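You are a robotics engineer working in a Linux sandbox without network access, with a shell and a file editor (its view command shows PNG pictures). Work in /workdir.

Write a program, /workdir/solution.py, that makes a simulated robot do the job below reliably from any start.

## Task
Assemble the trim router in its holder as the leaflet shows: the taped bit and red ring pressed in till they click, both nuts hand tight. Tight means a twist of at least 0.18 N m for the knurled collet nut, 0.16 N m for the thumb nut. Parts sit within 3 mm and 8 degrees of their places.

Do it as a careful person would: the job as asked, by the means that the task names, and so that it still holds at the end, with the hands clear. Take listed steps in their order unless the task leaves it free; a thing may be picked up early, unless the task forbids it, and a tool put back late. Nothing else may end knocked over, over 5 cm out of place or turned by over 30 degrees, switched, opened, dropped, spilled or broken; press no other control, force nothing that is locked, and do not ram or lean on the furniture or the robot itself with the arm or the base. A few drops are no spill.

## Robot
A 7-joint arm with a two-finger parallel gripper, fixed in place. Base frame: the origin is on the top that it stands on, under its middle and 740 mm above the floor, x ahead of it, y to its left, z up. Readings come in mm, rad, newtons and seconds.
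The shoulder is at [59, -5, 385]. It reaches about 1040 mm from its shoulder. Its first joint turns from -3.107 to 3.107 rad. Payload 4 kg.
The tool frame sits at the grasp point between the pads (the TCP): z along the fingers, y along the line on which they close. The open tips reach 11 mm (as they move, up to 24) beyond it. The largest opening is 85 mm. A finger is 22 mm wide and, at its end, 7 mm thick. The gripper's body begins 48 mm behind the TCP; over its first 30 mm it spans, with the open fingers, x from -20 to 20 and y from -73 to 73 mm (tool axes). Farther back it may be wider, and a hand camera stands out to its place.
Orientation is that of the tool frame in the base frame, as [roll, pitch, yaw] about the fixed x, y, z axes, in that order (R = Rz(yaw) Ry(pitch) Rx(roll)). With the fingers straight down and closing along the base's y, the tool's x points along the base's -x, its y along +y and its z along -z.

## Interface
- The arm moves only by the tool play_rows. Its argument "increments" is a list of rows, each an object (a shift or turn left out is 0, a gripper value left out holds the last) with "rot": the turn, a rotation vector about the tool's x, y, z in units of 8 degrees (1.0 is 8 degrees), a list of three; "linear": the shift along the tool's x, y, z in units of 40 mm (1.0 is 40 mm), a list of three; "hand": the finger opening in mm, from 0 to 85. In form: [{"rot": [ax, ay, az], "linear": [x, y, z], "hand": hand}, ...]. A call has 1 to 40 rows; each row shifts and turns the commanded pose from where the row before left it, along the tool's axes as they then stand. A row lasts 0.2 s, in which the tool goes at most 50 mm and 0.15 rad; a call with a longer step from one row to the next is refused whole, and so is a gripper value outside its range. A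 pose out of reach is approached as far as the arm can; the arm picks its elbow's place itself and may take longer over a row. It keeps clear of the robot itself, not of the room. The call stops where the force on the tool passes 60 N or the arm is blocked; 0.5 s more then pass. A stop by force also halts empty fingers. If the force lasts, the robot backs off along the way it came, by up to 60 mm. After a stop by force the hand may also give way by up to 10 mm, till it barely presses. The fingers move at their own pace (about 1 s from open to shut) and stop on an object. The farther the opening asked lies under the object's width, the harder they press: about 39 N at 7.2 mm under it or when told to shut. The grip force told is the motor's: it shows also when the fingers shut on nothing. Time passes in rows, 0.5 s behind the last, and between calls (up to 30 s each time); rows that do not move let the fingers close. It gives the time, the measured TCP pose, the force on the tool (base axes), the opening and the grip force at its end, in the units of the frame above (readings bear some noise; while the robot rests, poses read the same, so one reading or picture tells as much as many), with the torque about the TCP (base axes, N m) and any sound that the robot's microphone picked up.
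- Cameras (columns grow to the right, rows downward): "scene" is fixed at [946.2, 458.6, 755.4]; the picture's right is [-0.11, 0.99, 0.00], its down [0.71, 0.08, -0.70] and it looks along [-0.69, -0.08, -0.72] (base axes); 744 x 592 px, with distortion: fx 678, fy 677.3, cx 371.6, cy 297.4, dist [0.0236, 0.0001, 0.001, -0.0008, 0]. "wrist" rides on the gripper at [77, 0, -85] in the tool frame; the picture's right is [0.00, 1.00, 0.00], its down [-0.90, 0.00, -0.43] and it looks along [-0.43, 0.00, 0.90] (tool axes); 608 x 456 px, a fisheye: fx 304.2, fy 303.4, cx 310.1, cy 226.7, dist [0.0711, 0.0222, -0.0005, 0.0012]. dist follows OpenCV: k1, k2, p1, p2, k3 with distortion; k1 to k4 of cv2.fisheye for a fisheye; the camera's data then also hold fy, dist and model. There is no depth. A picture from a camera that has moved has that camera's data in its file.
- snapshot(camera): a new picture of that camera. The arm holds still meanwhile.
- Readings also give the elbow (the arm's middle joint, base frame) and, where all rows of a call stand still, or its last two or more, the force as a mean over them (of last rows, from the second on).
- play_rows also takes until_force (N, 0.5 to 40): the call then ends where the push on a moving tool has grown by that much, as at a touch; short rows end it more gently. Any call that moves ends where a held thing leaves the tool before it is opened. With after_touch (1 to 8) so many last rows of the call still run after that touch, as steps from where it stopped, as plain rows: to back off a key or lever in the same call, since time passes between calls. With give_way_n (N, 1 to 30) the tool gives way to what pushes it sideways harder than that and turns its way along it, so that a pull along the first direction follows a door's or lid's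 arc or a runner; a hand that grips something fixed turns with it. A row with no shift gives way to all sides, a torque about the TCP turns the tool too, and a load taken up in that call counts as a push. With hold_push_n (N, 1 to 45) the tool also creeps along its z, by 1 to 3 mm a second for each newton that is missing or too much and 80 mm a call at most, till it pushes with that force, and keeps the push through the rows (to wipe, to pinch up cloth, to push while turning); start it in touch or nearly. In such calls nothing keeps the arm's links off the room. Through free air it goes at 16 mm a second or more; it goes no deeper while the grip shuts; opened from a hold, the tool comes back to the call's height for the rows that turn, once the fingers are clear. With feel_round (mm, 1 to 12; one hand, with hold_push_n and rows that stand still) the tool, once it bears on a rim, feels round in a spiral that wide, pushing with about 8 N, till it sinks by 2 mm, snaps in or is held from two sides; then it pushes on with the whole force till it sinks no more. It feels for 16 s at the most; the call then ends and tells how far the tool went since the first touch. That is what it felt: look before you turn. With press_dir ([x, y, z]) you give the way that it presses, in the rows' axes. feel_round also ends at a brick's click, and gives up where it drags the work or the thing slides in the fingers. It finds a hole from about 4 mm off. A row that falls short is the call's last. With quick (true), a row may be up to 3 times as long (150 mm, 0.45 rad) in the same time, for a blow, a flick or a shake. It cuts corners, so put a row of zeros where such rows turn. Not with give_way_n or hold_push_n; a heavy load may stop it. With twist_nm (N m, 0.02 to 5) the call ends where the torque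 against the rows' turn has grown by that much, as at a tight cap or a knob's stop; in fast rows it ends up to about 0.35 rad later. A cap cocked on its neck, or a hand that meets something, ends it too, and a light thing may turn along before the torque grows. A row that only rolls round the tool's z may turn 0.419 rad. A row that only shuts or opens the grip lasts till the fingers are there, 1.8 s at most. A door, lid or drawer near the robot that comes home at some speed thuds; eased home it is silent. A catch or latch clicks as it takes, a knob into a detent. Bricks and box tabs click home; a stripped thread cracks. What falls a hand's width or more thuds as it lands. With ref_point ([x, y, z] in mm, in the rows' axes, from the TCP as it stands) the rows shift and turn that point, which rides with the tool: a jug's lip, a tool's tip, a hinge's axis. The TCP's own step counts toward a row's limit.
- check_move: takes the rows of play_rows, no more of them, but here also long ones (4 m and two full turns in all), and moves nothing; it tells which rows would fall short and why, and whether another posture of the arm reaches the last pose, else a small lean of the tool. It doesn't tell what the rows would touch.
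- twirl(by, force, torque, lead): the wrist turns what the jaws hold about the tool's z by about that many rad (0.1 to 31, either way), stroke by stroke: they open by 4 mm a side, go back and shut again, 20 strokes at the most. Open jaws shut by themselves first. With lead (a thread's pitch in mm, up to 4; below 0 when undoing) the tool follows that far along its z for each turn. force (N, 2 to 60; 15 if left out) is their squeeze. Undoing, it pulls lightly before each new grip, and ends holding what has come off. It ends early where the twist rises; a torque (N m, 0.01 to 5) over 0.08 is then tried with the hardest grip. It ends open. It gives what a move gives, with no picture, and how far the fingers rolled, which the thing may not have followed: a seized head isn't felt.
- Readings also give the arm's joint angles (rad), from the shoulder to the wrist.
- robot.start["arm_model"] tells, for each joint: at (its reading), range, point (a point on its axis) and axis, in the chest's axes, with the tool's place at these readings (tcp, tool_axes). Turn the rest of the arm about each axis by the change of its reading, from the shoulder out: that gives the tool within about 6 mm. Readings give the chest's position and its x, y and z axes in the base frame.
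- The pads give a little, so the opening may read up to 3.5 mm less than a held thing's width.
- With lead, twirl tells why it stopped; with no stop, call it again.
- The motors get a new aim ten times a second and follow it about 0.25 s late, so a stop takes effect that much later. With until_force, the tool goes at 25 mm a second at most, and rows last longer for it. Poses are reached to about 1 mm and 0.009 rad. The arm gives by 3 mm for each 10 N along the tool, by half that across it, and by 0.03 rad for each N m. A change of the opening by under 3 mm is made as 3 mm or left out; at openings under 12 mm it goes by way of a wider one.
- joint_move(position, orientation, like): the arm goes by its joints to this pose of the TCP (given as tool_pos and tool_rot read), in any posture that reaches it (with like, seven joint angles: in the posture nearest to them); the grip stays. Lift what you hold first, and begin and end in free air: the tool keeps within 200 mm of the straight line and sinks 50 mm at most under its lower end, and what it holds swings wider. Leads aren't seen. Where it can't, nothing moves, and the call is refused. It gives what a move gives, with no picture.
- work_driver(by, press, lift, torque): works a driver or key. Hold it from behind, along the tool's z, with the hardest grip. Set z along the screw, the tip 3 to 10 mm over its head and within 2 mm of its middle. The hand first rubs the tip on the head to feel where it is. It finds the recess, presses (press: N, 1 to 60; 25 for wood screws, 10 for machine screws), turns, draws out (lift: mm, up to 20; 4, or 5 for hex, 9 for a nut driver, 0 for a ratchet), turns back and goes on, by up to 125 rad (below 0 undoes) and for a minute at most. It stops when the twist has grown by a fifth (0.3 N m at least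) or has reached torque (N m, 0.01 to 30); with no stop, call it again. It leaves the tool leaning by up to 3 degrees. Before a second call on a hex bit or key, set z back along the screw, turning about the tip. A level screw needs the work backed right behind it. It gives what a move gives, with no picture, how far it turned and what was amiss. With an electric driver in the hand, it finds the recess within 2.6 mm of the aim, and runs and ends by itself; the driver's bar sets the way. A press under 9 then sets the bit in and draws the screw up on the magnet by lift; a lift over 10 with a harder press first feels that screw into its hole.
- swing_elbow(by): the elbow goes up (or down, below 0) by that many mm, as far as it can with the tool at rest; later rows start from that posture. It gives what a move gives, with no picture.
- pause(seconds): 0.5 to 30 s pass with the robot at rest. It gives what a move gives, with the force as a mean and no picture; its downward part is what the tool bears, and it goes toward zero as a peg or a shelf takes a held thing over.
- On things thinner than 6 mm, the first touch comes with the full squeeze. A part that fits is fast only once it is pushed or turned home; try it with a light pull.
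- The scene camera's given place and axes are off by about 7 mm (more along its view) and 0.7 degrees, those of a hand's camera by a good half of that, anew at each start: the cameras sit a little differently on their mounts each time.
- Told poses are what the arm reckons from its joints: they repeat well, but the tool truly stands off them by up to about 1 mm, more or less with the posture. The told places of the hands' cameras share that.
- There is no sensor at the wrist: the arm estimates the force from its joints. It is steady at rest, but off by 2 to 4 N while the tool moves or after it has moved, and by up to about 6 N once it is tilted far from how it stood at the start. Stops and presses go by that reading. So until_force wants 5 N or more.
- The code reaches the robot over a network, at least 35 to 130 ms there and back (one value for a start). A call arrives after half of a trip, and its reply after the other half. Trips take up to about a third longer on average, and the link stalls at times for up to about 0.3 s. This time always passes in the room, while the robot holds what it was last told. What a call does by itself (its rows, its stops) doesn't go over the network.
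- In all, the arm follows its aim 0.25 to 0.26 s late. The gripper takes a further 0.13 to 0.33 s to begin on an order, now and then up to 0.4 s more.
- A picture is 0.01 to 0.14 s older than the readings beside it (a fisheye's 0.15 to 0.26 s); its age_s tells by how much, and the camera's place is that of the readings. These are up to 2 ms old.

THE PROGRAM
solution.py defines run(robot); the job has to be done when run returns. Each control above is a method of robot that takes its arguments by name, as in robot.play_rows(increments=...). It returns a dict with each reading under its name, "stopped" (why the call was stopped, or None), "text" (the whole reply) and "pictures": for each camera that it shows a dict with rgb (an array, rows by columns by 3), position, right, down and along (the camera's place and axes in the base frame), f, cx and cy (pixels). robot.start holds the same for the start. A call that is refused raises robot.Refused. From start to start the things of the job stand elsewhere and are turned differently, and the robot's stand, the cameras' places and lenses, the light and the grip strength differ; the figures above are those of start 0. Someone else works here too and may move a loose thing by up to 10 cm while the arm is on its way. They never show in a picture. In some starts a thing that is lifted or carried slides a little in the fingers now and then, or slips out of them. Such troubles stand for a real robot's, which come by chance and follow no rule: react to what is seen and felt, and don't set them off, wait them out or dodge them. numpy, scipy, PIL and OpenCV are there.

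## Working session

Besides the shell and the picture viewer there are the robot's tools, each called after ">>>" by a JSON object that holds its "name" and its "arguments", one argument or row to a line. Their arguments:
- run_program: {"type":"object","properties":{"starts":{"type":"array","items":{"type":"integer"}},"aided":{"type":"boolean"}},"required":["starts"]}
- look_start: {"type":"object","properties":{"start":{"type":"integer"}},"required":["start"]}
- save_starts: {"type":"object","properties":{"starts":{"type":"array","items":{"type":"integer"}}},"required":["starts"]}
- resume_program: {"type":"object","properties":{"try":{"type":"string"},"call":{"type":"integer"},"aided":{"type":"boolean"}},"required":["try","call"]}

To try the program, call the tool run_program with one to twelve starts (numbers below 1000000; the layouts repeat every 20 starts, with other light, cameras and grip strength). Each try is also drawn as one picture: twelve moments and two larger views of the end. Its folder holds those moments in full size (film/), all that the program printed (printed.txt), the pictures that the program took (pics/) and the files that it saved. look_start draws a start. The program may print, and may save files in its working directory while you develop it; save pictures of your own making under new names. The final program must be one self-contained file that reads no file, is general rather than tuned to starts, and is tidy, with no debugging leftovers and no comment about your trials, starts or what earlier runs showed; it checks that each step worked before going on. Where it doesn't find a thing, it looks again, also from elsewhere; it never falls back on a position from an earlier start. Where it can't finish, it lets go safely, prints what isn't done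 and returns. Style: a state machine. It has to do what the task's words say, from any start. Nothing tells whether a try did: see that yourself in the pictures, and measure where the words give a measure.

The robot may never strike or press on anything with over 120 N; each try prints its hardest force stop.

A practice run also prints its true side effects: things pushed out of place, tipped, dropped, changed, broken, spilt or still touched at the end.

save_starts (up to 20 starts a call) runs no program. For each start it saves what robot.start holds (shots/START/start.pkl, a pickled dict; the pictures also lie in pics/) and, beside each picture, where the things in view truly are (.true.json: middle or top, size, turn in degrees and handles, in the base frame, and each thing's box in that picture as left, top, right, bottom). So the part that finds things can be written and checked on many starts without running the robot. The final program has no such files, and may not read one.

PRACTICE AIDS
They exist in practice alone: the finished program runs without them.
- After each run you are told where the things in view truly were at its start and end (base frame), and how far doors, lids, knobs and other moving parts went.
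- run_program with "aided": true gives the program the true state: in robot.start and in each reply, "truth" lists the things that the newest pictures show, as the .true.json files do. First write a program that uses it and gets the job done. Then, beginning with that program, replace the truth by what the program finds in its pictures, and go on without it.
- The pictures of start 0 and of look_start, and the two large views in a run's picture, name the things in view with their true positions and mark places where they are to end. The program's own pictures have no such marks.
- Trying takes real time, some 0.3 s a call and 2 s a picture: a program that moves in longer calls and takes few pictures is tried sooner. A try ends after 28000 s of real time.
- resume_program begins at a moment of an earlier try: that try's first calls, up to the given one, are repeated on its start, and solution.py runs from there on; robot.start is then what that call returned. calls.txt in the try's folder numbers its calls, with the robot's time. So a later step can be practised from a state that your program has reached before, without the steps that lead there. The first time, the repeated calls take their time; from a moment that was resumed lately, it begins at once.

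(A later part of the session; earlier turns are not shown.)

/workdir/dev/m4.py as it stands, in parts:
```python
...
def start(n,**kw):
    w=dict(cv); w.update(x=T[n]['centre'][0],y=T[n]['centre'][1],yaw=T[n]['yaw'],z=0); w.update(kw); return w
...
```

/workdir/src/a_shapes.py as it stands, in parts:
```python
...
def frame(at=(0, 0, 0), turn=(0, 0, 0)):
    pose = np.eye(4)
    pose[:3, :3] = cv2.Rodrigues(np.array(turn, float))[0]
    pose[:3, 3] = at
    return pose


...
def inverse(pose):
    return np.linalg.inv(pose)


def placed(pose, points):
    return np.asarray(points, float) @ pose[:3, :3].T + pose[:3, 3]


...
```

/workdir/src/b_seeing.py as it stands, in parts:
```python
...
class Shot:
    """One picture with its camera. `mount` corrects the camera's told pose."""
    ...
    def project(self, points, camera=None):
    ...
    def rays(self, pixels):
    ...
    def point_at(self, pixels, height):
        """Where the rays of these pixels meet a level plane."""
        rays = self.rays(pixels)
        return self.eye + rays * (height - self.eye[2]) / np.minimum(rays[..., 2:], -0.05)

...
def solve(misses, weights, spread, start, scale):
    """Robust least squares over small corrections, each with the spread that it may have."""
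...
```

```bash
cd /workdir; python tab.py | cut -c1-420; ls start0/pics runs/004_start8 runs/004_start8/film; cat runs/005_start8/printed.txt | cut -c1-330 | head -80
```

```text
['brass collet', 'depth collar', 'edge fence', 'insert ring', 'knurled collet nut', 'leaflet', 'ribbed rest', 'shank block', 'sole plate', 'taped groove bit', 'thumb nut', 'trimmer base', 'trimmer motor']
brass collet 0 {'name': 'brass collet', 'centre': [145.0, 387.0, 12.0], 'size': [11.0, 12.0, 23.0], 'yaw': -104.0, 'tilt': 0, 'foot_top_z': [0.0, 23.0], 'box': [463, -35, 485, -16]}
depth collar 0 {'name': 'depth collar', 'centre': [185.0, 333.0, 7.0], 'size': [58.0, 59.0, 14.0], 'yaw': -114.0, 'tilt': 0, 'foot_top_z': [0.0, 14.0], 'box': [408, -29, 463, 25]}
edge fence 0 {'name': 'edge fence', 'centre': [196.0, 574.0, 7.0], 'size': [24.0, 90.0, 14.0], 'yaw': 88.0, 'tilt': 0, 'foot_top_z': [0.0, 14.0], 'box': [550, -3, 600, 61]}
insert ring 0 {'name': 'insert ring', 'centre': [550.0, 557.0, 19.0], 'size': [31.0, 31.0, 6.0], 'yaw': 70.0, 'tilt': 0, 'foot_top_z': [16.0, 22.0], 'box': [520, 235, 536, 252]}
knurled collet nut 0 {'name': 'knurled collet nut', 'centre': [287.0, 345.0, 9.0], 'size': [26.0, 26.0, 18.0], 'yaw': 101.0, 'tilt': 0, 'foot_top_z': [0.0, 19.0], 'box': [428, 62, 454, 85]}
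leaflet 2 {'name': 'leaflet', 'centre': [385.0, 70.0, 133.0], 'size': [420.0, 193.0, 265.0], 'yaw': -45.0, 'tilt': 0, 'foot_top_z': [0.0, 265.0], 'box': [358, -30, 697, 341]}
ribbed rest 1 {'name': 'ribbed rest', 'centre': [385.0, -413.0, 8.0], 'size': [170.0, 40.0, 16.0], 'yaw': -28.0, 'tilt': 0, 'foot_top_z': [0.0, 16.0], 'box': [298, 224, 363, 303]}
shank block 0 {'name': 'shank block', 'centre': [216.0, 251.0, 9.0], 'size': [100.0, 40.0, 18.0], 'yaw': 45.0, 'tilt': 0, 'foot_top_z': [0.0, 18.0], 'box': [336, -25, 415, 56]}
sole plate 0 {'name': 'sole plate', 'centre': [519.0, 473.0, 19.0], 'size': [102.0, 58.0, 6.0], 'yaw': 70.0, 'tilt': 0, 'foot_top_z': [16.0, 22.0], 'box': [461, 203, 523, 253]}
taped groove bit 0 {'name': 'taped groove bit', 'centre': [348.0, 398.0, 6.0], 'size': [14.0, 14.0, 46.0], 'yaw': 99.0, 'tilt': 84, 'foot_top_z': [-5.0, 17.0], 'box': [459, 103, 478, 136]}
thumb nut 0 {'name': 'thumb nut', 'centre': [389.0, 501.0, 8.0], 'size': [27.0, 27.0, 16.0], 'yaw': -175.0, 'tilt': 0, 'foot_top_z': [0.0, 16.0], 'box': [513, 142, 532, 162]}
trimmer base 0 {'name': 'trimmer base', 'centre': [412.0, 620.0, 59.0], 'size': [102.0, 58.0, 118.0], 'yaw': 113.0, 'tilt': 0, 'foot_top_z': [0.0, 118.0], 'box': [546, 145, 640, 212]}
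trimmer motor 0 {'name': 'trimmer motor', 'centre': [272.0, 463.0, 84.0], 'size': [62.0, 62.0, 156.0], 'yaw': 45.0, 'tilt': 0, 'foot_top_z': [6.0, 162.0], 'box': [492, 31, 609, 116]}
 0 motor [272. 463.] yaw 45.0 robot [-520. -135.]  collet(-144,36,-149) collar(-153,-30,-159) fence(25,132,43) ring(263,-130,25) nut(-73,-94,56) block(-190,-110,0) plate(182,-168,25) bit(8,-100,54) nut(110,-56,140) base(210,12,68)
1 no motor
 2 motor [ 428. -308.] yaw -45.0 robot [-520.  -85.]  collet(11,69,1) collar(-120,46,80) fence(39,151,104) ring(177,-120,3) nut(-69,-179,142) leaflet(-298,237,0) block(-190,-110,0) plate(88,-124,3) bit(-105,-42,-13) nut(-22,-110,-119) base(245,-18,-154)
 3 motor [343. 463.] yaw 45.0 robot [-570.  -85.]  collet(-206,-166,-45) collar(-141,-19,53) fence(236,113,-104) ring(285,-161,-25) nut(-37,107,-87) block(-190,-110,0) plate(204,-123,-25) bit(71,-84,152) nut(163,-25,-87) base(-11,-136,-107)
 4 motor [520. 135.] yaw 0.0 robot [-520. -135.]  collet(139,-228,-77) collar(-194,-186,152) fence(275,-119,-122) ring(152,-155,-3) nut(-91,-129,150) leaflet(-229,208,11) block(-190,-110,0) plate(63,-150,-3) bit(-57,-200,-109) nut(163,191,160) base(133,56,168)
 5 motor [ 463. -272.] yaw -45.0 robot [-520. -135.]  collet(140,-42,-96) collar(-92,-164,89) fence(146,145,115) ring(247,-133,-15) nut(-143,91,167) leaflet(-161,248,0) rest(190,-117,-15) block(-190,-110,0) plate(161,-109,-15) bit(-111,-35,-117) nut(-136,36,148) base(203,25,-165)
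6 no motor
 7 motor [ 357. -378.] yaw -45.0 robot [-520.   15.]  collet(107,-204,52) collar(-7,-106,-175) fence(228,161,145) ring(312,-13,9) nut(123,59,-46) leaflet(-281,235,2) block(-190,-110,0) plate(223,-28,9) bit(-101,-166,-25) nut(279,-136,139) base(-179,13,-93)
 8 motor [  85. -370.] yaw -90.0 robot [-370.  -85.]  collet(-137,61,-49) collar(-15,-189,-170) fence(291,4,-51) ring(305,-111,-1) nut(-106,-59,160) leaflet(-186,209,-3) rest(245,-109,-1) block(-190,-110,0) plate(215,-109,-1) bit(110,-35,6) nut(178,23,-147) base(146,118,132)
 9 motor [272. 392.] yaw 45.0 robot [-470.  -85.]  collet(-195,-92,68) collar(81,-168,-85) fence(327,112,-138) ring(227,-78,3) nut(-145,80,-178) leaflet(-279,244,0) rest(168,-81,3) block(-207,-66,16) plate(137,-83,3) bit(-95,18,-117) nut(167,-192,-46) base(85,133,-56)
10 motor [ 357. -308.] yaw -45.0 robot [-470.  -35.]  collet(-115,-48,-138) collar(-140,-23,-148) fence(270,-110,-133) ring(222,-17,-9) nut(143,103,-4) leaflet(-227,209,1) rest(163,-7,-9) plate(133,-3,-9) bit(-169,-187,-116) nut(-92,-133,-151) base(102,253,-102)
11 no motor
12 no motor
13 no motor
14 motor [343. 463.] yaw 45.0 robot [-570.  -85.]  collet(132,-186,-126) collar(-220,-12,13) fence(315,45,90) ring(221,-115,-22) nut(-66,-198,-164) leaflet(-343,183,-14) block(-190,-110,0) plate(138,-83,-22) bit(-29,-128,-86) nut(76,90,146) base(23,232,-28)
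15 motor [ 392. -343.] yaw -45.0 robot [-520.  -35.]  collet(-70,43,167) collar(-103,-18,85) fence(291,-63,100) ring(265,-128,15) nut(-97,-88,-21) leaflet(-272,244,1) block(-190,-110,0) plate(178,-151,15) bit(43,86,42) nut(-165,56,-26) base(151,16,119)
16 motor [ 322. -272.] yaw -45.0 robot [-420.  -35.]  collet(86,-120,-9) collar(6,-162,-104) fence(303,105,-9) ring(250,-192,-4) nut(-185,43,-28) leaflet(-199,242,0) plate(160,-185,-4) bit(-138,-39,-43) nut(-77,-187,-149) base(132,41,-97)
17 motor [ 428. -308.] yaw -45.0 robot [-520.  -85.]  collet(-223,-183,59) collar(-170,-12,-11) fence(194,118,-81) ring(252,-102,-27) nut(29,-186,-147) leaflet(-289,217,2) plate(171,-61,-27) bit(12,-112,-126) nut(-62,-195,143) base(10,177,-160)
18 motor [272. 463.] yaw 45.0 robot [-520. -135.]  collet(68,113,122) collar(-71,-161,-39) fence(326,66,-83) ring(285,-110,5) nut(-136,-58,64) block(-190,-110,0) plate(196,-118,5) bit(98,-62,6) nut(70,-132,-98) base(158,54,-89)
19 motor [ 357. -308.] yaw -45.0 robot [-470.  -35.]  collet(-152,6,-94) collar(-118,-5,179) fence(132,-42,-154) ring(252,-171,4) nut(-291,-148,-102) rest(192,-175,4) block(-190,-110,0) plate(162,-176,4) bit(-27,-123,-65) nut(-81,-83,-48) base(127,124,87)

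0 brascoll:396 deptcoll:356 edgefenc:590 insering:742 knurnut:413 shanbloc:296 soleplat:659 tapebit:491 thumnut:599 trimbase:713 trimmoto:509
1 brascoll:452 deptcoll:218 edgefenc:568 insering:581 knurnut:278 ribbrest:526 soleplat:499 tapebit:404 thumnut:723 trimbase:723
2 brascoll:501 deptcoll:369 edgefenc:552 insering:660 knurnut:432 leafleaf:332 shanbloc:296 soleplat:572 tapebit:373 thumnut:461 trimbase:724 trimmoto:480
3 brascoll:324 deptcoll:402 edgefenc:801 insering:813 knurnut:543 shanbloc:338 soleplat:731 tapebit:600 thumnut:698 trimbase:517 trimmoto:543
4 brascoll:606 deptcoll:271 edgefenc:735 insering:612 knurnut:369 leafleaf:414 shanbloc:271 soleplat:523 tapebit:408 thumnut:703 trimbase:623 trimmoto:479
5 brascoll:619 deptcoll:392 edgefenc:667 insering:726 knurnut:381 leafleaf:465 ribbrest:668 shanbloc:288 soleplat:639 tapebit:371 thumnut:364 trimbase:690 trimmoto:486
6 brascoll:582 deptcoll:472 edgefenc:833 insering:785 knurnut:375 leafleaf:387 soleplat:695 tapebit:323 thumnut:633 trimbase:620
7 brascoll:640 deptcoll:498 edgefenc:713 insering:792 knurnut:600 leafleaf:265 shanbloc:333 soleplat:705 tapebit:438 thumnut:781 trimbase:302 trimmoto:481
8 brascoll:248 deptcoll:391 edgefenc:662 insering:680 knurnut:266 leafleaf:298 ribbrest:621 shanbloc:199 soleplat:591 tapebit:480 thumnut:550 trimbase:535 trimmoto:371
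9 brascoll:235 deptcoll:510 edgefenc:792 insering:656 knurnut:350 leafleaf:400 ribbrest:596 shanbloc:228 soleplat:566 tapebit:362 thumnut:598 trimbase:574 trimmoto:446
10 brascoll:318 deptcoll:289 edgefenc:708 insering:650 knurnut:579 leafleaf:284 ribbrest:591 soleplat:561 tapebit:324 thumnut:364 trimbase:584 trimmoto:428
11 brascoll:358 deptcoll:390 edgefenc:819 insering:809 knurnut:566 shanbloc:344 soleplat:721 tapebit:636 thumnut:582 trimbase:688
12 brascoll:609 deptcoll:467 edgefenc:703 insering:759 knurnut:735 leafleaf:429 soleplat:673 tapebit:363 thumnut:581 trimbase:670
13 brascoll:586 deptcoll:357 edgefenc:786 insering:809 knurnut:556 shanbloc:377 soleplat:724 tapebit:548 thumnut:449 trimbase:697
14 brascoll:662 deptcoll:328 edgefenc:860 insering:749 knurnut:466 leafleaf:361 shanbloc:338 soleplat:667 tapebit:499 thumnut:641 trimbase:657 trimmoto:543
15 brascoll:409 deptcoll:376 edgefenc:771 insering:755 knurnut:392 leafleaf:313 shanbloc:310 soleplat:675 tapebit:526 thumnut:316 trimbase:629 trimmoto:477
16 brascoll:480 deptcoll:420 edgefenc:687 insering:658 knurnut:196 leafleaf:295 soleplat:571 tapebit:244 thumnut:358 trimbase:510 trimmoto:378
17 brascoll:291 deptcoll:309 edgefenc:691 insering:732 knurnut:527 leafleaf:321 soleplat:649 tapebit:495 thumnut:443 trimbase:535 trimmoto:480
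18 brascoll:618 deptcoll:407 edgefenc:839 insering:765 knurnut:362 shanbloc:296 soleplat:676 tapebit:587 thumnut:549 trimbase:676 trimmoto:509
19 brascoll:276 deptcoll:310 edgefenc:562 insering:703 knurnut:207 ribbrest:646 shanbloc:265 soleplat:618 tapebit:422 thumnut:358 trimbase:566 trimmoto:428
0 304.2 303.4 310.1 226.7 [ 0.0711  0.0222 -0.0005  0.0012] [ 76.2   0.1 -84.8] [-0.432  0.002  0.902] 678.0 radial
1 304.2 303.4 310.1 226.7 [ 0.0711  0.0222 -0.0005  0.0012] [ 76.1   0.2 -84.7] [-0.429  0.     0.903] 757.1 radial
2 304.2 303.4 310.1 226.7 [ 0.0711  0.0222 -0.0005  0.0012] [ 76.3   0.5 -84.8] [-0.429 -0.001  0.904] 760.6 radial
3 304.2 303.4 310.1 226.7 [ 0.0711  0.0222 -0.0005  0.0012] [ 76.4   0.2 -84.8] [-0.43   0.001  0.903] 664.6 radial
4 304.2 303.4 310.1 226.7 [ 0.0711  0.0222 -0.0005  0.0012] [ 76.2   0.3 -84.8] [-0.429  0.     0.903] 788.4 radial
5 304.2 303.4 310.1 226.7 [ 0.0711  0.0222 -0.0005  0.0012] [ 76.4   0.7 -84.6] [-0.43  -0.002  0.903] 722.1 radial
6 304.2 303.4 310.1 226.7 [ 0.0711  0.0222 -0.0005  0.0012] [ 76.3   0.2 -84.7] [-0.43  -0.     0.903] 612.3 radial
7 304.2 303.4 310.1 226.7 [ 0.0711  0.0222 -0.0005  0.0012] [ 76.2   0.3 -84.5] [-0.429  0.002  0.903] 699.8 radial
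8 304.2 303.4 310.1 226.7 [ 0.0711  0.0222 -0.0005  0.0012] [ 76.5   0.3 -84.4] [-0.431  0.001  0.902] 670.4 radial
9 304.2 303.4 310.1 226.7 [ 0.0711  0.0222 -0.0005  0.0012] [ 76.2   0.4 -84.6] [-0.43  -0.001  0.903] 788.4 radial
10 304.2 303.4 310.1 226.7 [ 0.0711  0.0222 -0.0005  0.0012] [ 76.3   0.4 -84.6] [-0.431  0.001  0.902] 618.8 radial
11 304.2 303.4 310.1 226.7 [ 0.0711  0.0222 -0.0005  0.0012] [ 76.1   0.4 -84.5] [-0.431 -0.001  0.902] 706.2 radial
12 304.2 303.4 310.1 226.7 [ 0.0711  0.0222 -0.0005  0.0012] [ 75.9   0.7 -84.6] [-0.431 -0.     0.902] 724.0 radial
13 304.2 303.4 310.1 226.7 [ 0.0711  0.0222 -0.0005  0.0012] [ 76.1   0.4 -84.9] [-0.431 -0.001  0.902] 700.6 radial
14 304.2 303.4 310.1 226.7 [ 0.0711  0.0222 -0.0005  0.0012] [ 76.4   0.7 -84.7] [-0.432 -0.002  0.902] 317.8 radial
15 304.2 303.4 310.1 226.7 [ 0.0711  0.0222 -0.0005  0.0012] [ 76.2   0.2 -84.8] [-0.43   0.     0.903] 740.1 radial
16 304.2 303.4 310.1 226.7 [ 0.0711  0.0222 -0.0005  0.0012] [ 76.3   0.3 -84.7] [-0.43  -0.002  0.903] 638.7 radial
17 304.2 303.4 310.1 226.7 [ 0.0711  0.0222 -0.0005  0.0012] [ 76.1   0.  -84.7] [-0.429  0.     0.903] 650.0 radial
18 304.2 303.4 310.1 226.7 [ 0.0711  0.0222 -0.0005  0.0012] [ 76.3   0.2 -84.8] [-0.429  0.001  0.903] 788.4 radial
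19 304.2 303.4 310.1 226.7 [ 0.0711  0.0222 -0.0005  0.0012] [ 76.1   0.5 -84.7] [-0.431 -0.001  0.902] 657.3 radial
runs/004_start8:
calls.txt
film
film.png
pics
printed.txt
shots.pkl
solution.py

runs/004_start8/film:
00_0s.png
01_13s.png
02_34s.png
03_48s.png
04_64s.png
05_89s.png
06_108s.png
07_133s.png
08_156s.png
09_177s.png
10_208s.png
11_223s.png

start0/pics:
000_scene.json
000_scene.png
000_wrist.json
000_wrist.png
path t=4.3 [ -80.2 -480.1  100.9]  err [-0.2 -0.1  0.9] [-0.2  0.1  0.1] F [-1.1, 0.5, 0.5] M [0.01, -0.2, -0.03] w 85.1 0.0 q [-1.723, 0.848, 0.215, 1.676, -0.265, 0.644, -1.773] | None {"joints allow a turn about the tool's z of": [1.92, -5.934]}
still t=5.8 [-80.1, -479.6, 99.6] [-3.138, 0.0, 2.43] F [-1.6, -0.4, 0.8] M [0.09, -0.27, 0.05] w 85.1 0.0 None {'mean force': [-1.18, 0.33, 0.48]}
still t=7.0 [-80.2, -479.7, 99.7] [-3.138, 0.0, 2.43] F [-1.6, -0.4, 0.7] M [0.1, -0.27, 0.05] w 85.1 0.2 None {'mean force': [-1.64, -0.39, 0.82]}
x+.2 t=7.8 [-80.2, -479.7, 99.7] [-3.138, 0.0, 2.43] F [-1.6, -0.4, 0.8] M [0.09, -0.27, 0.04] w 85.1 0.0 None {}
x+.2 t=8.5 [-80.2, -479.7, 99.7] [-3.138, 0.0, 2.43] F [-1.6, -0.4, 0.8] M [0.1, -0.26, 0.05] w 85.1 0.2 None {}
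x+.2 t=9.3 [-80.2, -479.7, 99.7] [-3.138, 0.0, 2.43] F [-1.6, -0.4, 0.8] M [0.1, -0.27, 0.05] w 85.1 0.1 None {}
x+.2 t=10.0 [-81.0, -479.4, 99.6] [-3.138, 0.0, 2.43] F [-1.0, 0.7, 0.3] M [-0.01, -0.21, 0.03] w 85.1 0.1 None {}
x+.2 t=10.8 [-80.9, -479.6, 99.7] [-3.138, 0.0, 2.43] F [-1.0, 0.7, 0.3] M [-0.01, -0.2, 0.03] w 85.1 0.0 None {}
x+.2 t=11.6 [-80.9, -479.5, 99.7] [-3.138, 0.0, 2.43] F [-1.0, 0.7, 0.3] M [-0.01, -0.21, 0.03] w 85.1 0.1 None {}
x+.2 t=12.3 [-80.9, -479.5, 99.7] [-3.138, 0.0, 2.43] F [-0.9, 0.6, 0.3] M [0.0, -0.2, 0.03] w 85.1 0.0 None {}
x+.2 t=13.1 [-80.9, -479.6, 99.7] [-3.138, 0.0, 2.43] F [-1.0, 0.7, 0.3] M [-0.01, -0.2, 0.03] w 85.1 0.1 None {}
x-.2 t=13.9 [-80.9, -479.5, 99.7] [-3.138, 0.0, 2.43] F [-0.9, 0.7, 0.4] M [-0.01, -0.2, 0.03] w 85.1 0.0 None {}
x-.2 t=14.6 [-80.9, -479.5, 99.7] [-3.138, 0.0, 2.43] F [-0.9, 0.7, 0.3] M [-0.01, -0.2, 0.03] w 85.1 0.1 None {}
x-.2 t=15.4 [-80.9, -479.5, 99.7] [-3.138, 0.0, 2.43] F [-1.0, 0.7, 0.3] M [-0.01, -0.2, 0.03] w 85.1 0.0 None {}
x-.2 t=16.1 [-80.9, -479.5, 99.7] [-3.138, 0.0, 2.43] F [-0.9, 0.7, 0.2] M [-0.01, -0.2, 0.03] w 85.1 0.1 None {}
x-.2 t=16.9 [-80.9, -479.5, 99.7] [-3.138, 0.0, 2.43] F [-1.0, 0.7, 0.2] M [-0.01, -0.2, 0.03] w 85.1 0.1 None {}
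x-.2 t=17.7 [-80.1, -480.1, 99.7] [-3.138, 0.0, 2.43] F [-0.8, 0.8, -0.1] M [-0.07, -0.19, 0.04] w 85.1 0.0 None {}
z+.3 t=18.4 [-80.1, -479.9, 99.6] [-3.138, 0.0, 2.43] F [-0.8, 0.8, -0.2] M [-0.09, -0.19, 0.05] w 85.1 0.1 None {}
z+.3 t=19.2 [-80.2, -480.0, 99.6] [-3.138, 0.0, 2.43] F [-0.8, 0.8, -0.2] M [-0.09, -0.19, 0.04] w 85.1 0.0 None {}
z+.3 t=19.9 [-80.1, -479.8, 98.5] [-3.138, 0.0, 2.43] F [-0.8, -0.1, 0.2] M [0.0, -0.17, 0.03] w 85.1 0.0 None {}
z+.3 t=20.7 [-80.2, -479.8, 98.6] [-3.138, 0.0, 2.43] F [-0.9, -0.1, 0.2] M [0.01, -0.17, 0.03] w 85.1 0.1 None {}
rx+.002 t=21.5 [-80.2, -479.8, 98.6] [-3.138, 0.0, 2.43] F [-0.9, -0.1, 0.2] M [0.0, -0.17, 0.03] w 85.1 0.0 None {}
rx+.002 t=22.2 [-80.2, -479.8, 98.6] [-3.138, 0.0, 2.43] F [-0.9, -0.1, 0.3] M [0.01, -0.17, 0.03] w 85.1 0.1 None {}
rx+.002 t=23.0 [-80.2, -479.8, 98.6] [-3.138, 0.0, 2.43] F [-0.9, -0.1, 0.2] M [0.0, -0.17, 0.03] w 85.1 0.0 None {}
rx+.002 t=23.8 [-80.2, -479.8, 98.6] [-3.138, 0.0, 2.43] F [-0.9, -0.1, 0.2] M [0.0, -0.17, 0.03] w 85.1 0.0 None {}
[-1.723, 0.852, 0.215, 1.677, -0.269, 0.639, -1.772]
roll t=26.9 [-80.0, -479.9, 98.8] [3.135, 0.0, -0.613] F [-0.5, -0.5, 0.9] M [0.13, -0.07, 0.03] w 85.1 0.1 None {}
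[-2.334, 1.049, -0.84, 1.655, 0.972, 0.901, 0.482]
roll t=28.4 [-80.3, -480.1, 98.8] [3.138, -0.005, -1.833] F [-0.5, 0.0, 0.7] M [-0.04, -0.05, 0.01] w 85.1 0.1 None {}
[-2.025, 0.873, -0.274, 1.663, 0.354, 0.649, -0.271]
hand70 t=29.6 [-80.6, -479.8, 98.9] [3.138, -0.005, -1.831] F [-0.7, 0.8, 1.1] M [-0.16, -0.02, 0.04] w 70.3 0.1 None {'mean force': [-0.59, 0.84, 1.08]}
hand58 t=30.8 [-80.6, -479.8, 98.8] [3.138, -0.005, -1.831] F [-0.7, 0.9, 1.1] M [-0.17, -0.02, 0.04] w 58.4 0.1 None {'mean force': [-0.66, 0.83, 1.1]}
hand40 t=32.2 [-80.6, -479.8, 98.8] [3.138, -0.005, -1.831] F [-0.7, 0.8, 1.1] M [-0.16, -0.02, 0.03] w 40.3 0.1 None {'mean force': [-0.65, 0.84, 1.09]}
hand26 t=33.6 [-80.6, -479.9, 98.7] [3.138, -0.005, -1.831] F [-0.7, 0.8, 1.2] M [-0.16, -0.02, 0.03] w 26.4 0.1 None {'mean force': [-0.64, 0.83, 1.09]}
hand12 t=34.9 [-80.6, -479.9, 98.7] [3.138, -0.005, -1.831] F [-0.6, 0.8, 1.1] M [-0.16, -0.02, 0.03] w 12.5 0.1 None {'mean force': [-0.63, 0.85, 1.1]}
hand0 t=36.3 [-80.6, -479.9, 98.7] [3.138, -0.005, -1.831] F [-0.6, 0.8, 1.1] M [-0.16, -0.01, 0.04] w 0.0 33.0 None {'mean force': [-0.61, 0.83, 1.12]}
hand30 t=37.8 [-80.6, -479.9, 98.6] [3.138, -0.005, -1.831] F [-0.6, 0.8, 1.2] M [-0.16, -0.02, 0.03] w 30.0 0.0 None {'mean force': [-0.61, 0.82, 1.12]}
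down t=38.8 [-80.4, -480.1, 31.0] [3.138, -0.005, -1.831] F [-1.1, 0.5, 0.5] M [0.1, -0.21, -0.01] w 30.0 0.0 None {}
touch t=40.6 [-80.5, -480.4, 24.0] [3.138, -0.005, -1.831] F [-0.1, 1.1, 1.5] M [0.05, -0.2, 0.04] w 30.0 0.1 stopped in row 6: the force on the tool changed by as much as was asked; the commanded pose now lies on the row's line, as far along as the tool got {'stopped in row 6': "the force on the tool changed by as much as was a
still t=41.4 [-80.5, -480.6, 24.0] [3.138, -0.005, -1.831] F [0.0, 0.9, 1.1] M [0.03, -0.2, 0.04] w 30.0 0.0 None {'mean force': [-0.01, 0.89, 1.16]}
still t=42.5 [-80.5, -480.6, 24.0] [3.138, -0.005, -1.831] F [0.0, 0.8, 1.1] M [0.02, -0.2, 0.04] w 30.0 0.1 None {'mean force': [0.04, 0.78, 1.12]}
up1 t=43.3 [-80.7, -480.4, 25.1] [3.138, -0.005, -1.831] F [0.9, 0.9, 0.4] M [0.02, -0.05, -0.03] w 30.0 0.0 None {}
up1 t=44.0 [-80.4, -480.3, 25.9] [3.138, -0.005, -1.831] F [0.7, 1.4, 0.2] M [-0.04, -0.07, -0.02] w 30.0 0.0 None {}
up1 t=44.8 [-80.5, -480.4, 27.2] [3.138, -0.005, -1.831] F [0.0, 0.9, 0.4] M [0.01, -0.16, -0.03] w 30.0 0.0 None {}
up3 t=45.5 [-80.4, -480.4, 30.3] [3.138, -0.005, -1.831] F [-0.3, 0.8, -0.3] M [-0.01, -0.27, -0.1] w 30.0 0.1 None {}
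touch t=48.3 [-80.1, -480.3, 24.0] [3.138, -0.005, -1.831] F [-1.6, -0.2, 1.3] M [0.06, -0.42, -0.02] w 30.0 0.0 stopped in row 11: the force on the tool changed by as much as was asked; the commanded pose now lies on the row's line, as far along as the tool got {'stopped in row 11': "the force on the tool changed by as much as 
still t=49.5 [-80.9, -479.8, 24.1] [3.138, -0.005, -1.831] F [-1.4, 0.1, 1.2] M [-0.02, -0.42, -0.03] w 30.0 0.0 None {'mean force': [-1.45, -0.12, 1.21]}
push1 t=50.2 [-80.8, -479.8, 24.0] [3.138, -0.005, -1.831] F [-1.4, 0.7, 3.3] M [0.01, -0.47, -0.01] w 30.0 0.3 None {}
push1 t=51.0 [-80.9, -479.9, 24.0] [3.14, -0.004, -1.831] F [-1.3, 1.3, 5.8] M [0.02, -0.51, -0.02] w 30.0 0.3 None {}
push1 t=51.8 [-80.9, -479.9, 24.0] [3.14, -0.004, -1.831] F [-1.1, 1.9, 7.9] M [0.06, -0.51, 0.0] w 30.0 0.0 None {}
push1 t=52.5 [-80.9, -479.9, 24.0] [3.14, -0.004, -1.831] F [-1.0, 2.6, 10.0] M [0.07, -0.52, -0.02] w 30.0 0.3 None {}
still t=53.7 [-80.9, -479.9, 24.0] [3.14, -0.004, -1.831] F [-0.9, 2.5, 10.0] M [0.08, -0.52, -0.02] w 30.0 0.2 None {'mean force': [-0.98, 2.57, 10.04]}
hold10 t=55.8 [-80.9, -479.9, 24.0] [3.14, -0.004, -1.831] F [-1.0, 2.5, 10.1] M [0.08, -0.53, -0.01] w 30.0 0.4 None {'mean force': [-0.99, 2.55, 10.03]}
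still t=57.0 [-80.9, -479.9, 24.0] [3.14, -0.004, -1.831] F [-1.0, 2.6, 10.0] M [0.07, -0.53, 0.0] w 30.0 0.2 None {'mean force': [-1.0, 2.56, 10.03]}
hold25 t=59.1 [-80.6, -480.0, 23.8] [3.138, -0.001, -1.831] F [0.2, 7.2, 24.3] M [0.19, -0.54, -0.03] w 30.7 2.6 None {'mean force': [0.3, 7.02, 23.62]}
still t=60.3 [-80.6, -480.0, 23.8] [3.138, -0.001, -1.831] F [0.3, 7.3, 24.3] M [0.19, -0.54, -0.04] w 30.7 3.0 None {'mean force': [0.3, 7.23, 24.31]}
hold5 t=62.5 [-80.9, -479.9, 24.0] [3.14, -0.003, -1.829] F [-1.3, 1.4, 5.9] M [0.03, -0.52, -0.03] w 30.0 0.4 None {'mean force': [-1.26, 1.57, 6.79]}
time: 62.5
tool_pos: [-80.9, -479.9, 24.0]
tool_rot: [3.14, -0.003, -1.829]
ft_force: [-1.3, 1.4, 5.9]
mean force: [-1.26, 1.57, 6.79]
moment: [0.03, -0.52, -0.03]
gripper_width: 30.0
finger_force: 0.4
joint angles: [-1.986, 1.018, -0.204, 1.656, 0.368, 0.503, -0.279]
elbow: [-88.9, -325.1, 606.9]
joints allow a turn about the tool's z of: [4.014, -4.014]
chest position: [0.3, 0.0, 384.8]
chest axes: [[1.0, 0.0, 0.0], [0.0, 1.0, -0.0001], [0.0, 0.0001, 1.0]]
up t=63.2 [-80.0, -479.9, 42.6] [3.138, -0.005, -1.831] F [-0.4, 0.9, 0.1] M [-0.08, -0.22, -0.12] w 30.0 0.1 None {}
still t=64.4 [-80.0, -480.0, 42.5] [3.138, -0.005, -1.831] F [-0.4, 0.8, 0.2] M [-0.07, -0.22, -0.12] w 30.0 0.1 None {'mean force': [-0.39, 0.8, 0.17]}
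```

View /workdir/start0/pics/000_scene.png

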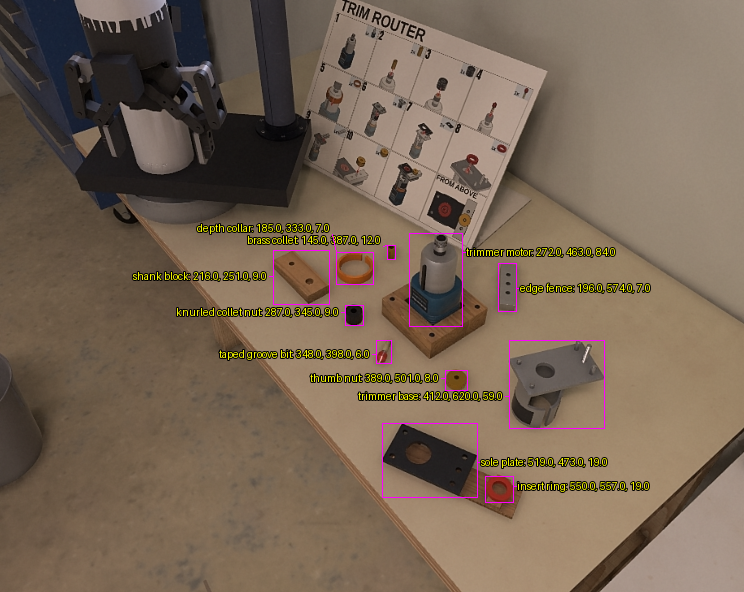

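View /workdir/pics/wrists.png

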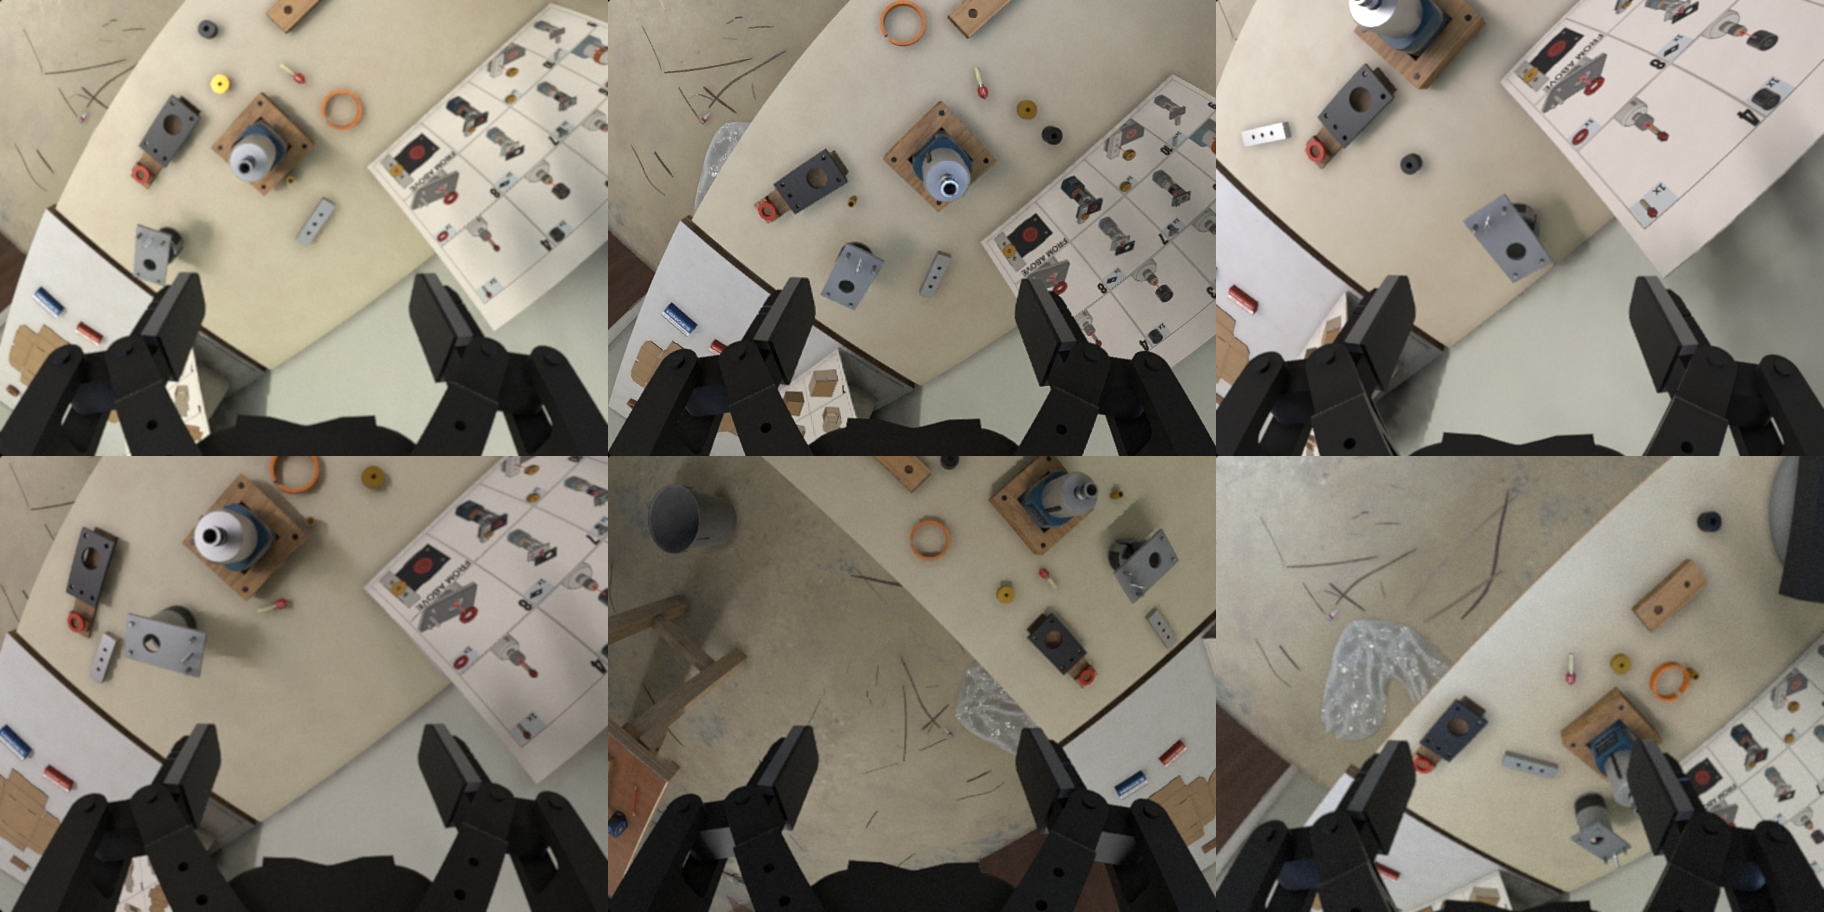

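```bash
cd /workdir/dev; cat > q1.py <<'E'
exec(open('load.py').read())
for s in range(20):
    d=pickle.load(open(f'/workdir/shots/{s}/start.pkl','rb'))
    T={}
    for c in ['scene','wrist']:
        for t in json.load(open(f'/workdir/shots/{s}/pics/000_{c}.true.json'))['things']: T[t['name']]=t
    m=T.get('trimmer motor'); 
    p=np.array(d['tool_pos']); a=d['arm_model']
    loc='' if m is None else placed(inverse(frame(np.r_[m['centre'][:2],0],Z*np.radians(m['yaw']))),p)
    print(s,p,np.array(d['tool_rot']),np.array(d['joint angles']),d['chest position'],loc)
print(a); print(d.keys())
E
python q1.py; cat ../runs/004_start8/calls.txt | head -8
```

```text
0 [388.9 162.5 355.8] [-3.14  0.   -3.14] [-0.17  0.29 -0.8   1.79  0.23  1.16  2.44] [-0.1, 0.0, 384.6] [-129.82 -295.15  355.8 ]
1 [ 163.7 -447.3  378. ] [-3.14  0.    3.14] [-1.27  0.38  0.1   1.48 -0.04  1.29 -1.76] [0.1, 0.1, 384.7] 
2 [ 422.7 -240.4  389.3] [3.14 0.   3.14] [-0.26  0.33  0.46  1.54 -0.15  1.31 -2.41] [0.1, 0.1, 384.8] [-51.55  44.05 389.3 ]
3 [399.6 163.4 324.8] [-3.14  0.    3.14] [-0.17  0.36 -0.81  1.83  0.29  1.08  2.39] [-0.1, -0.0, 384.8] [-171.83 -251.87  324.8 ]
4 [363.7 341.4 309.7] [3.14 0.   3.14] [ 0.74  0.45 -0.14  1.61  0.07  1.09  2.24] [-0.0, 0.1, 384.8] [-156.3  206.4  309.7]
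5 [ 450.4 -305.4  352.5] [-3.14  0.   -3.14] [-0.51  0.48  0.25  1.4  -0.12  1.26 -2.37] [0.0, -0.1, 385.0] [ 14.71 -32.53 352.5 ]
6 [286.9 359.5 305.7] [-3.14  0.   -3.14] [ 0.92  0.38 -0.12  1.73  0.05  1.03  2.09] [0.1, -0.0, 384.7] 
7 [ 287.5 -321.7  315.8] [-3.14  0.    3.14] [-0.92  0.3   0.05  1.81 -0.02  1.03 -2.17] [-0.1, 0.2, 384.9] [-88.95  -9.33 315.8 ]
8 [  86.1 -451.8  331.1] [-3.14  0.    3.14] [-1.47  0.41  0.07  1.59 -0.03  1.14 -1.6 ] [0.3, 0.0, 384.8] [ 81.8   1.1 331.1]
9 [293.6 337.1 299.3] [ 3.14  0.   -3.14] [ 0.87  0.36 -0.13  1.78  0.05  1.    2.13] [-0.1, -0.2, 384.8] [-23.55 -54.09 299.3 ]
10 [ 511.6 -183.   317.3] [-3.14  0.    3.14] [ 0.02  0.55  0.66  1.51 -0.35  1.2  -2.45] [-0.2, -0.1, 384.8] [ 20.93 197.71 317.3 ]
11 [ 326.3 -387.   345.6] [3.14 0.   3.14] [-0.92  0.43  0.08  1.51 -0.04  1.21 -2.14] [0.1, -0.0, 384.7] 
12 [220.3 403.5 388.5] [3.14 0.   3.14] [ 1.15  0.32 -0.05  1.53  0.02  1.29  1.94] [0.0, 0.0, 384.6] 
13 [  20.8 -459.3  388.7] [3.14 0.   3.14] [-1.61  0.38  0.07  1.44 -0.03  1.32 -1.46] [0.1, 0.0, 384.8] 
14 [149.4 492.3 320.5] [ 3.14 -0.   -3.14] [ 1.32  0.53 -0.11  1.44  0.06  1.18  1.7 ] [-0.0, 0.0, 384.6] [-116.18  157.61  320.5 ]
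15 [ 477.7 -258.9  321.6] [-3.14  0.   -3.14] [-0.27  0.52  0.45  1.48 -0.24  1.19 -2.38] [-0.1, -0.2, 384.9] [  1.13 120.07 321.6 ]
16 [ 530.9 -113.8  337.3] [-3.14  0.   -3.14] [ 0.29  0.57  0.88  1.49 -0.45  1.29 -2.51] [0.1, -0.0, 384.8] [ 35.85 259.58 337.3 ]
17 [539.2 -65.5 389.8] [-3.14  0.    3.14] [ 0.32  0.49  0.75  1.37 -0.33  1.41 -2.71] [-0.0, 0.2, 384.9] [-92.84 250.1  389.8 ]
18 [418.2 285.2 394.2] [3.14 0.   3.14] [ 0.48  0.39 -0.28  1.43  0.1   1.34  2.38] [0.1, -0.2, 384.8] [ -22.34 -229.1   394.2 ]
19 [ 163.5 -439.9  305.8] [ 3.14  0.   -3.14] [-1.28  0.43  0.09  1.65 -0.04  1.07 -1.76] [0.1, 0.1, 384.8] [ -43.56 -230.09  305.8 ]
{'at': [-1.2788, 0.43057, 0.09268, 1.64515, -0.0459, 1.06692, -1.75615], 'range': [[-3.05433, 3.05433], [-2.19911, 2.19911], [-3.05433, 3.05433], [0.03491, 2.53073], [-3.05433, 3.05433], [-2.04204, 2.04204], [-3.05433, 3.05433]], 'point': [[60.0, 0.0, -128.3], [54.9, -1.5, 0.0], [74.0, -87.5, 191.2], [105.5, -170.3, 382.1], [145.6, -348.4, 281.4], [163.0, -439.6, 230.4], [163.4, -439.7, 62.9]], 'axis': [[0.0, 0.0, 1.0], [0.9577, 0.2878, 0.0], [-0.1201, 0.3998, -0.9087], [0.9778, 0.206, -0.0386], [-0.1624, 0.861, 0.4819], [0.9828, 0.1845, 0.0015], [-0.0017, 0.0007, 1.0]], 'slides': [False, False, False, False, False, False, False], 'tcp': [163.7, -439.8, -79.1], 'tool_axes': [[-1.0, -0.0002, -0.0017], [-0.0002, 1.0, -0.0007], [0.0017, -0.0007, -1.0]]}
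dict_keys(['stopped', 'text', 'time', 'tool_pos', 'tool_rot', 'ft_force', 'moment', 'gripper_width', 'finger_force', 'joint angles', 'elbow', 'chest position', 'chest axes', 'pictures', 'arm_model'])
1 3.0 s play_rows
2 3.7 s play_rows
3 3.8 s snapshot
4 6.4 s play_rows
5 7.1 s play_rows
6 7.2 s snapshot
7 9.8 s play_rows
8 10.5 s play_rows
```

View /workdir/pics/scenes0.png

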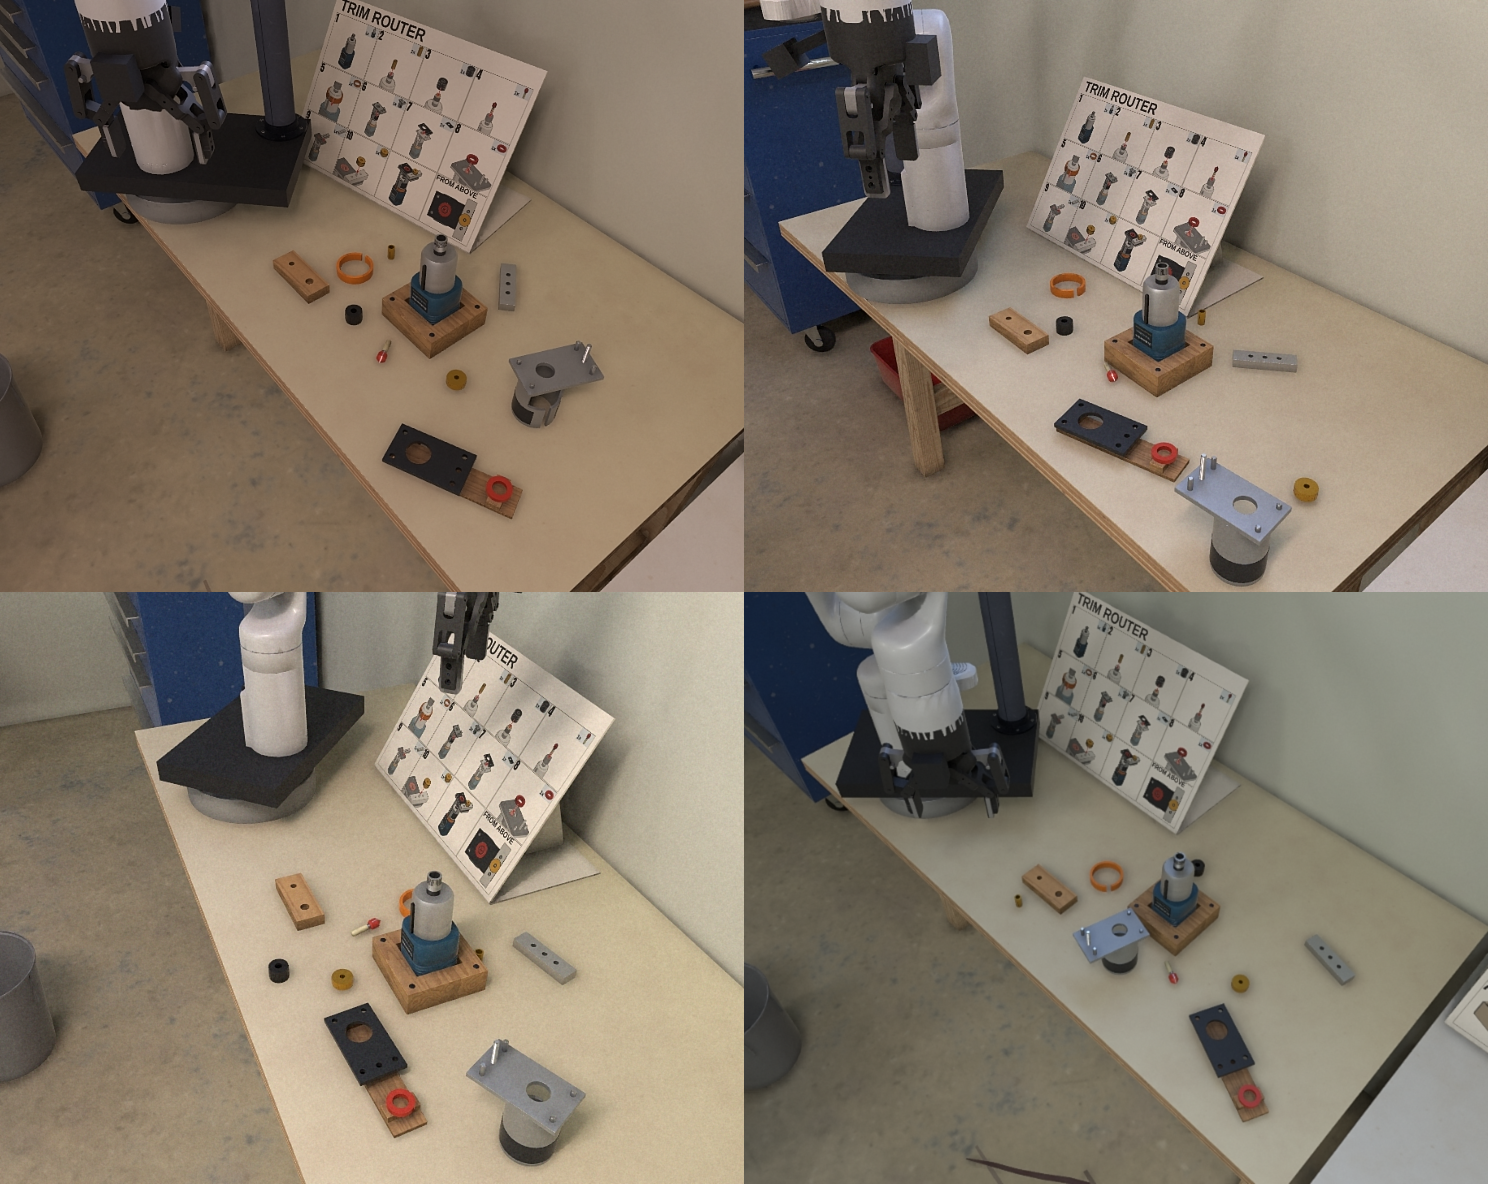

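```bash
cd /workdir/dev; cat > q2.py <<'E'
exec(open('load.py').read())
S=[Shot(pickle.load(open(f'/workdir/shots/{s}/start.pkl','rb'))['pictures']['scene']) for s in range(4)]
off=[(0,0),(744,0),(0,592),(744,592)]
def tri(obs):
    A=np.zeros((3,3));b=np.zeros(3)
    for s,uv in obs:
        r=S[s].rays(np.array(uv)-off[s]); M=np.eye(3)-np.outer(r,r); A+=M; b+=M@S[s].eye
    p=np.linalg.solve(A,b); return p,[np.round(S[s].project(p)+off[s]-uv,1) for s,uv in obs]
for z in (60,80,100):
  print(z)
  for s,pts in {0:[(77,178),(297,194),(312,120),(281,130)],1:[(824,252),(965,257),(1003,172)],2:[(160,760),(277,787),(364,697)],3:[(838,783),(1035,783),(1038,711),(1017,724)]}.items():
    print(s,[S[s].point_at(np.array(p)-off[s],z)[:2].round() for p in pts])
M={0:frame((272,463,0),Z*np.pi/4),2:frame((428,-308,0),-Z*np.pi/4),3:frame((343,463,0),Z*np.pi/4)}
for s,pts in {0:[(540,193),(743,323),(743,430),(590,591),(460,591),(130,215),(470,250),(530,201)],2:[(743,1020),(610,840),(135,731),(280,1180),(493,903),(600,873),(374,767)],3:[(1487,930),(1240,780),(802,762),(1293,1180),(1178,832),(1240,785),(1040,740)]}.items():
    print(s,[placed(inverse(M[s]),S[s].point_at(np.array(p)-off[s],0))[:2].round() for p in pts])
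for s,pts in {0:[(546,71)],2:[(614,718)],3:[(1247,679)]}.items():
    print(s,[placed(inverse(M[s]),S[s].point_at(np.array(p)-off[s],265))[:2].round() for p in pts])
E
python q2.py
```

```text
60
0 [array([  49., -154.]), array([ 49., 229.]), array([-182.,  213.]), array([-141.,  162.])]
1 [array([-130.,  -76.]), array([ 99., -76.]), array([ 92., 271.])]
2 [array([-135.,  -74.]), array([ 87., -74.]), array([ 90., 278.])]
3 [array([  57., -154.]), array([ 59., 218.]), array([-157.,  210.]), array([-115.,  170.])]
80
0 [array([  75., -136.]), array([ 75., 236.]), array([-150.,  220.]), array([-110.,  170.])]
1 [array([-112., -111.]), array([ 110., -111.]), array([103., 224.])]
2 [array([-111., -102.]), array([ 104., -102.]), array([106., 240.])]
3 [array([  79., -142.]), array([ 81., 221.]), array([-131.,  214.]), array([-90., 174.])]
100
0 [array([ 101., -118.]), array([101., 242.]), array([-117.,  227.]), array([-79., 179.])]
1 [array([ -93., -146.]), array([ 121., -146.]), array([114., 177.])]
2 [array([ -88., -129.]), array([ 120., -129.]), array([123., 201.])]
3 [array([ 100., -130.]), array([102., 224.]), array([-105.,  217.]), array([-65., 179.])]
0 [array([-119.,  382.]), array([284., 376.]), array([386., 204.]), array([ 395., -115.]), array([ 308., -226.]), array([-523., -231.]), array([-86., 173.]), array([-114.,  350.])]
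2 [array([223., 314.]), array([-146.,  390.]), array([-802., -247.]), array([ 209., -266.]), array([-83., 143.]), array([-82., 326.]), array([-498.,  132.])]
3 [array([389., 363.]), array([-135.,  363.]), array([-816., -232.]), array([ 390., -197.]), array([-130.,  167.]), array([-126.,  352.]), array([-518.,  161.])]
0 [array([-106.,  310.])]
2 [array([-78., 283.])]
3 [array([-131.,  313.])]
```

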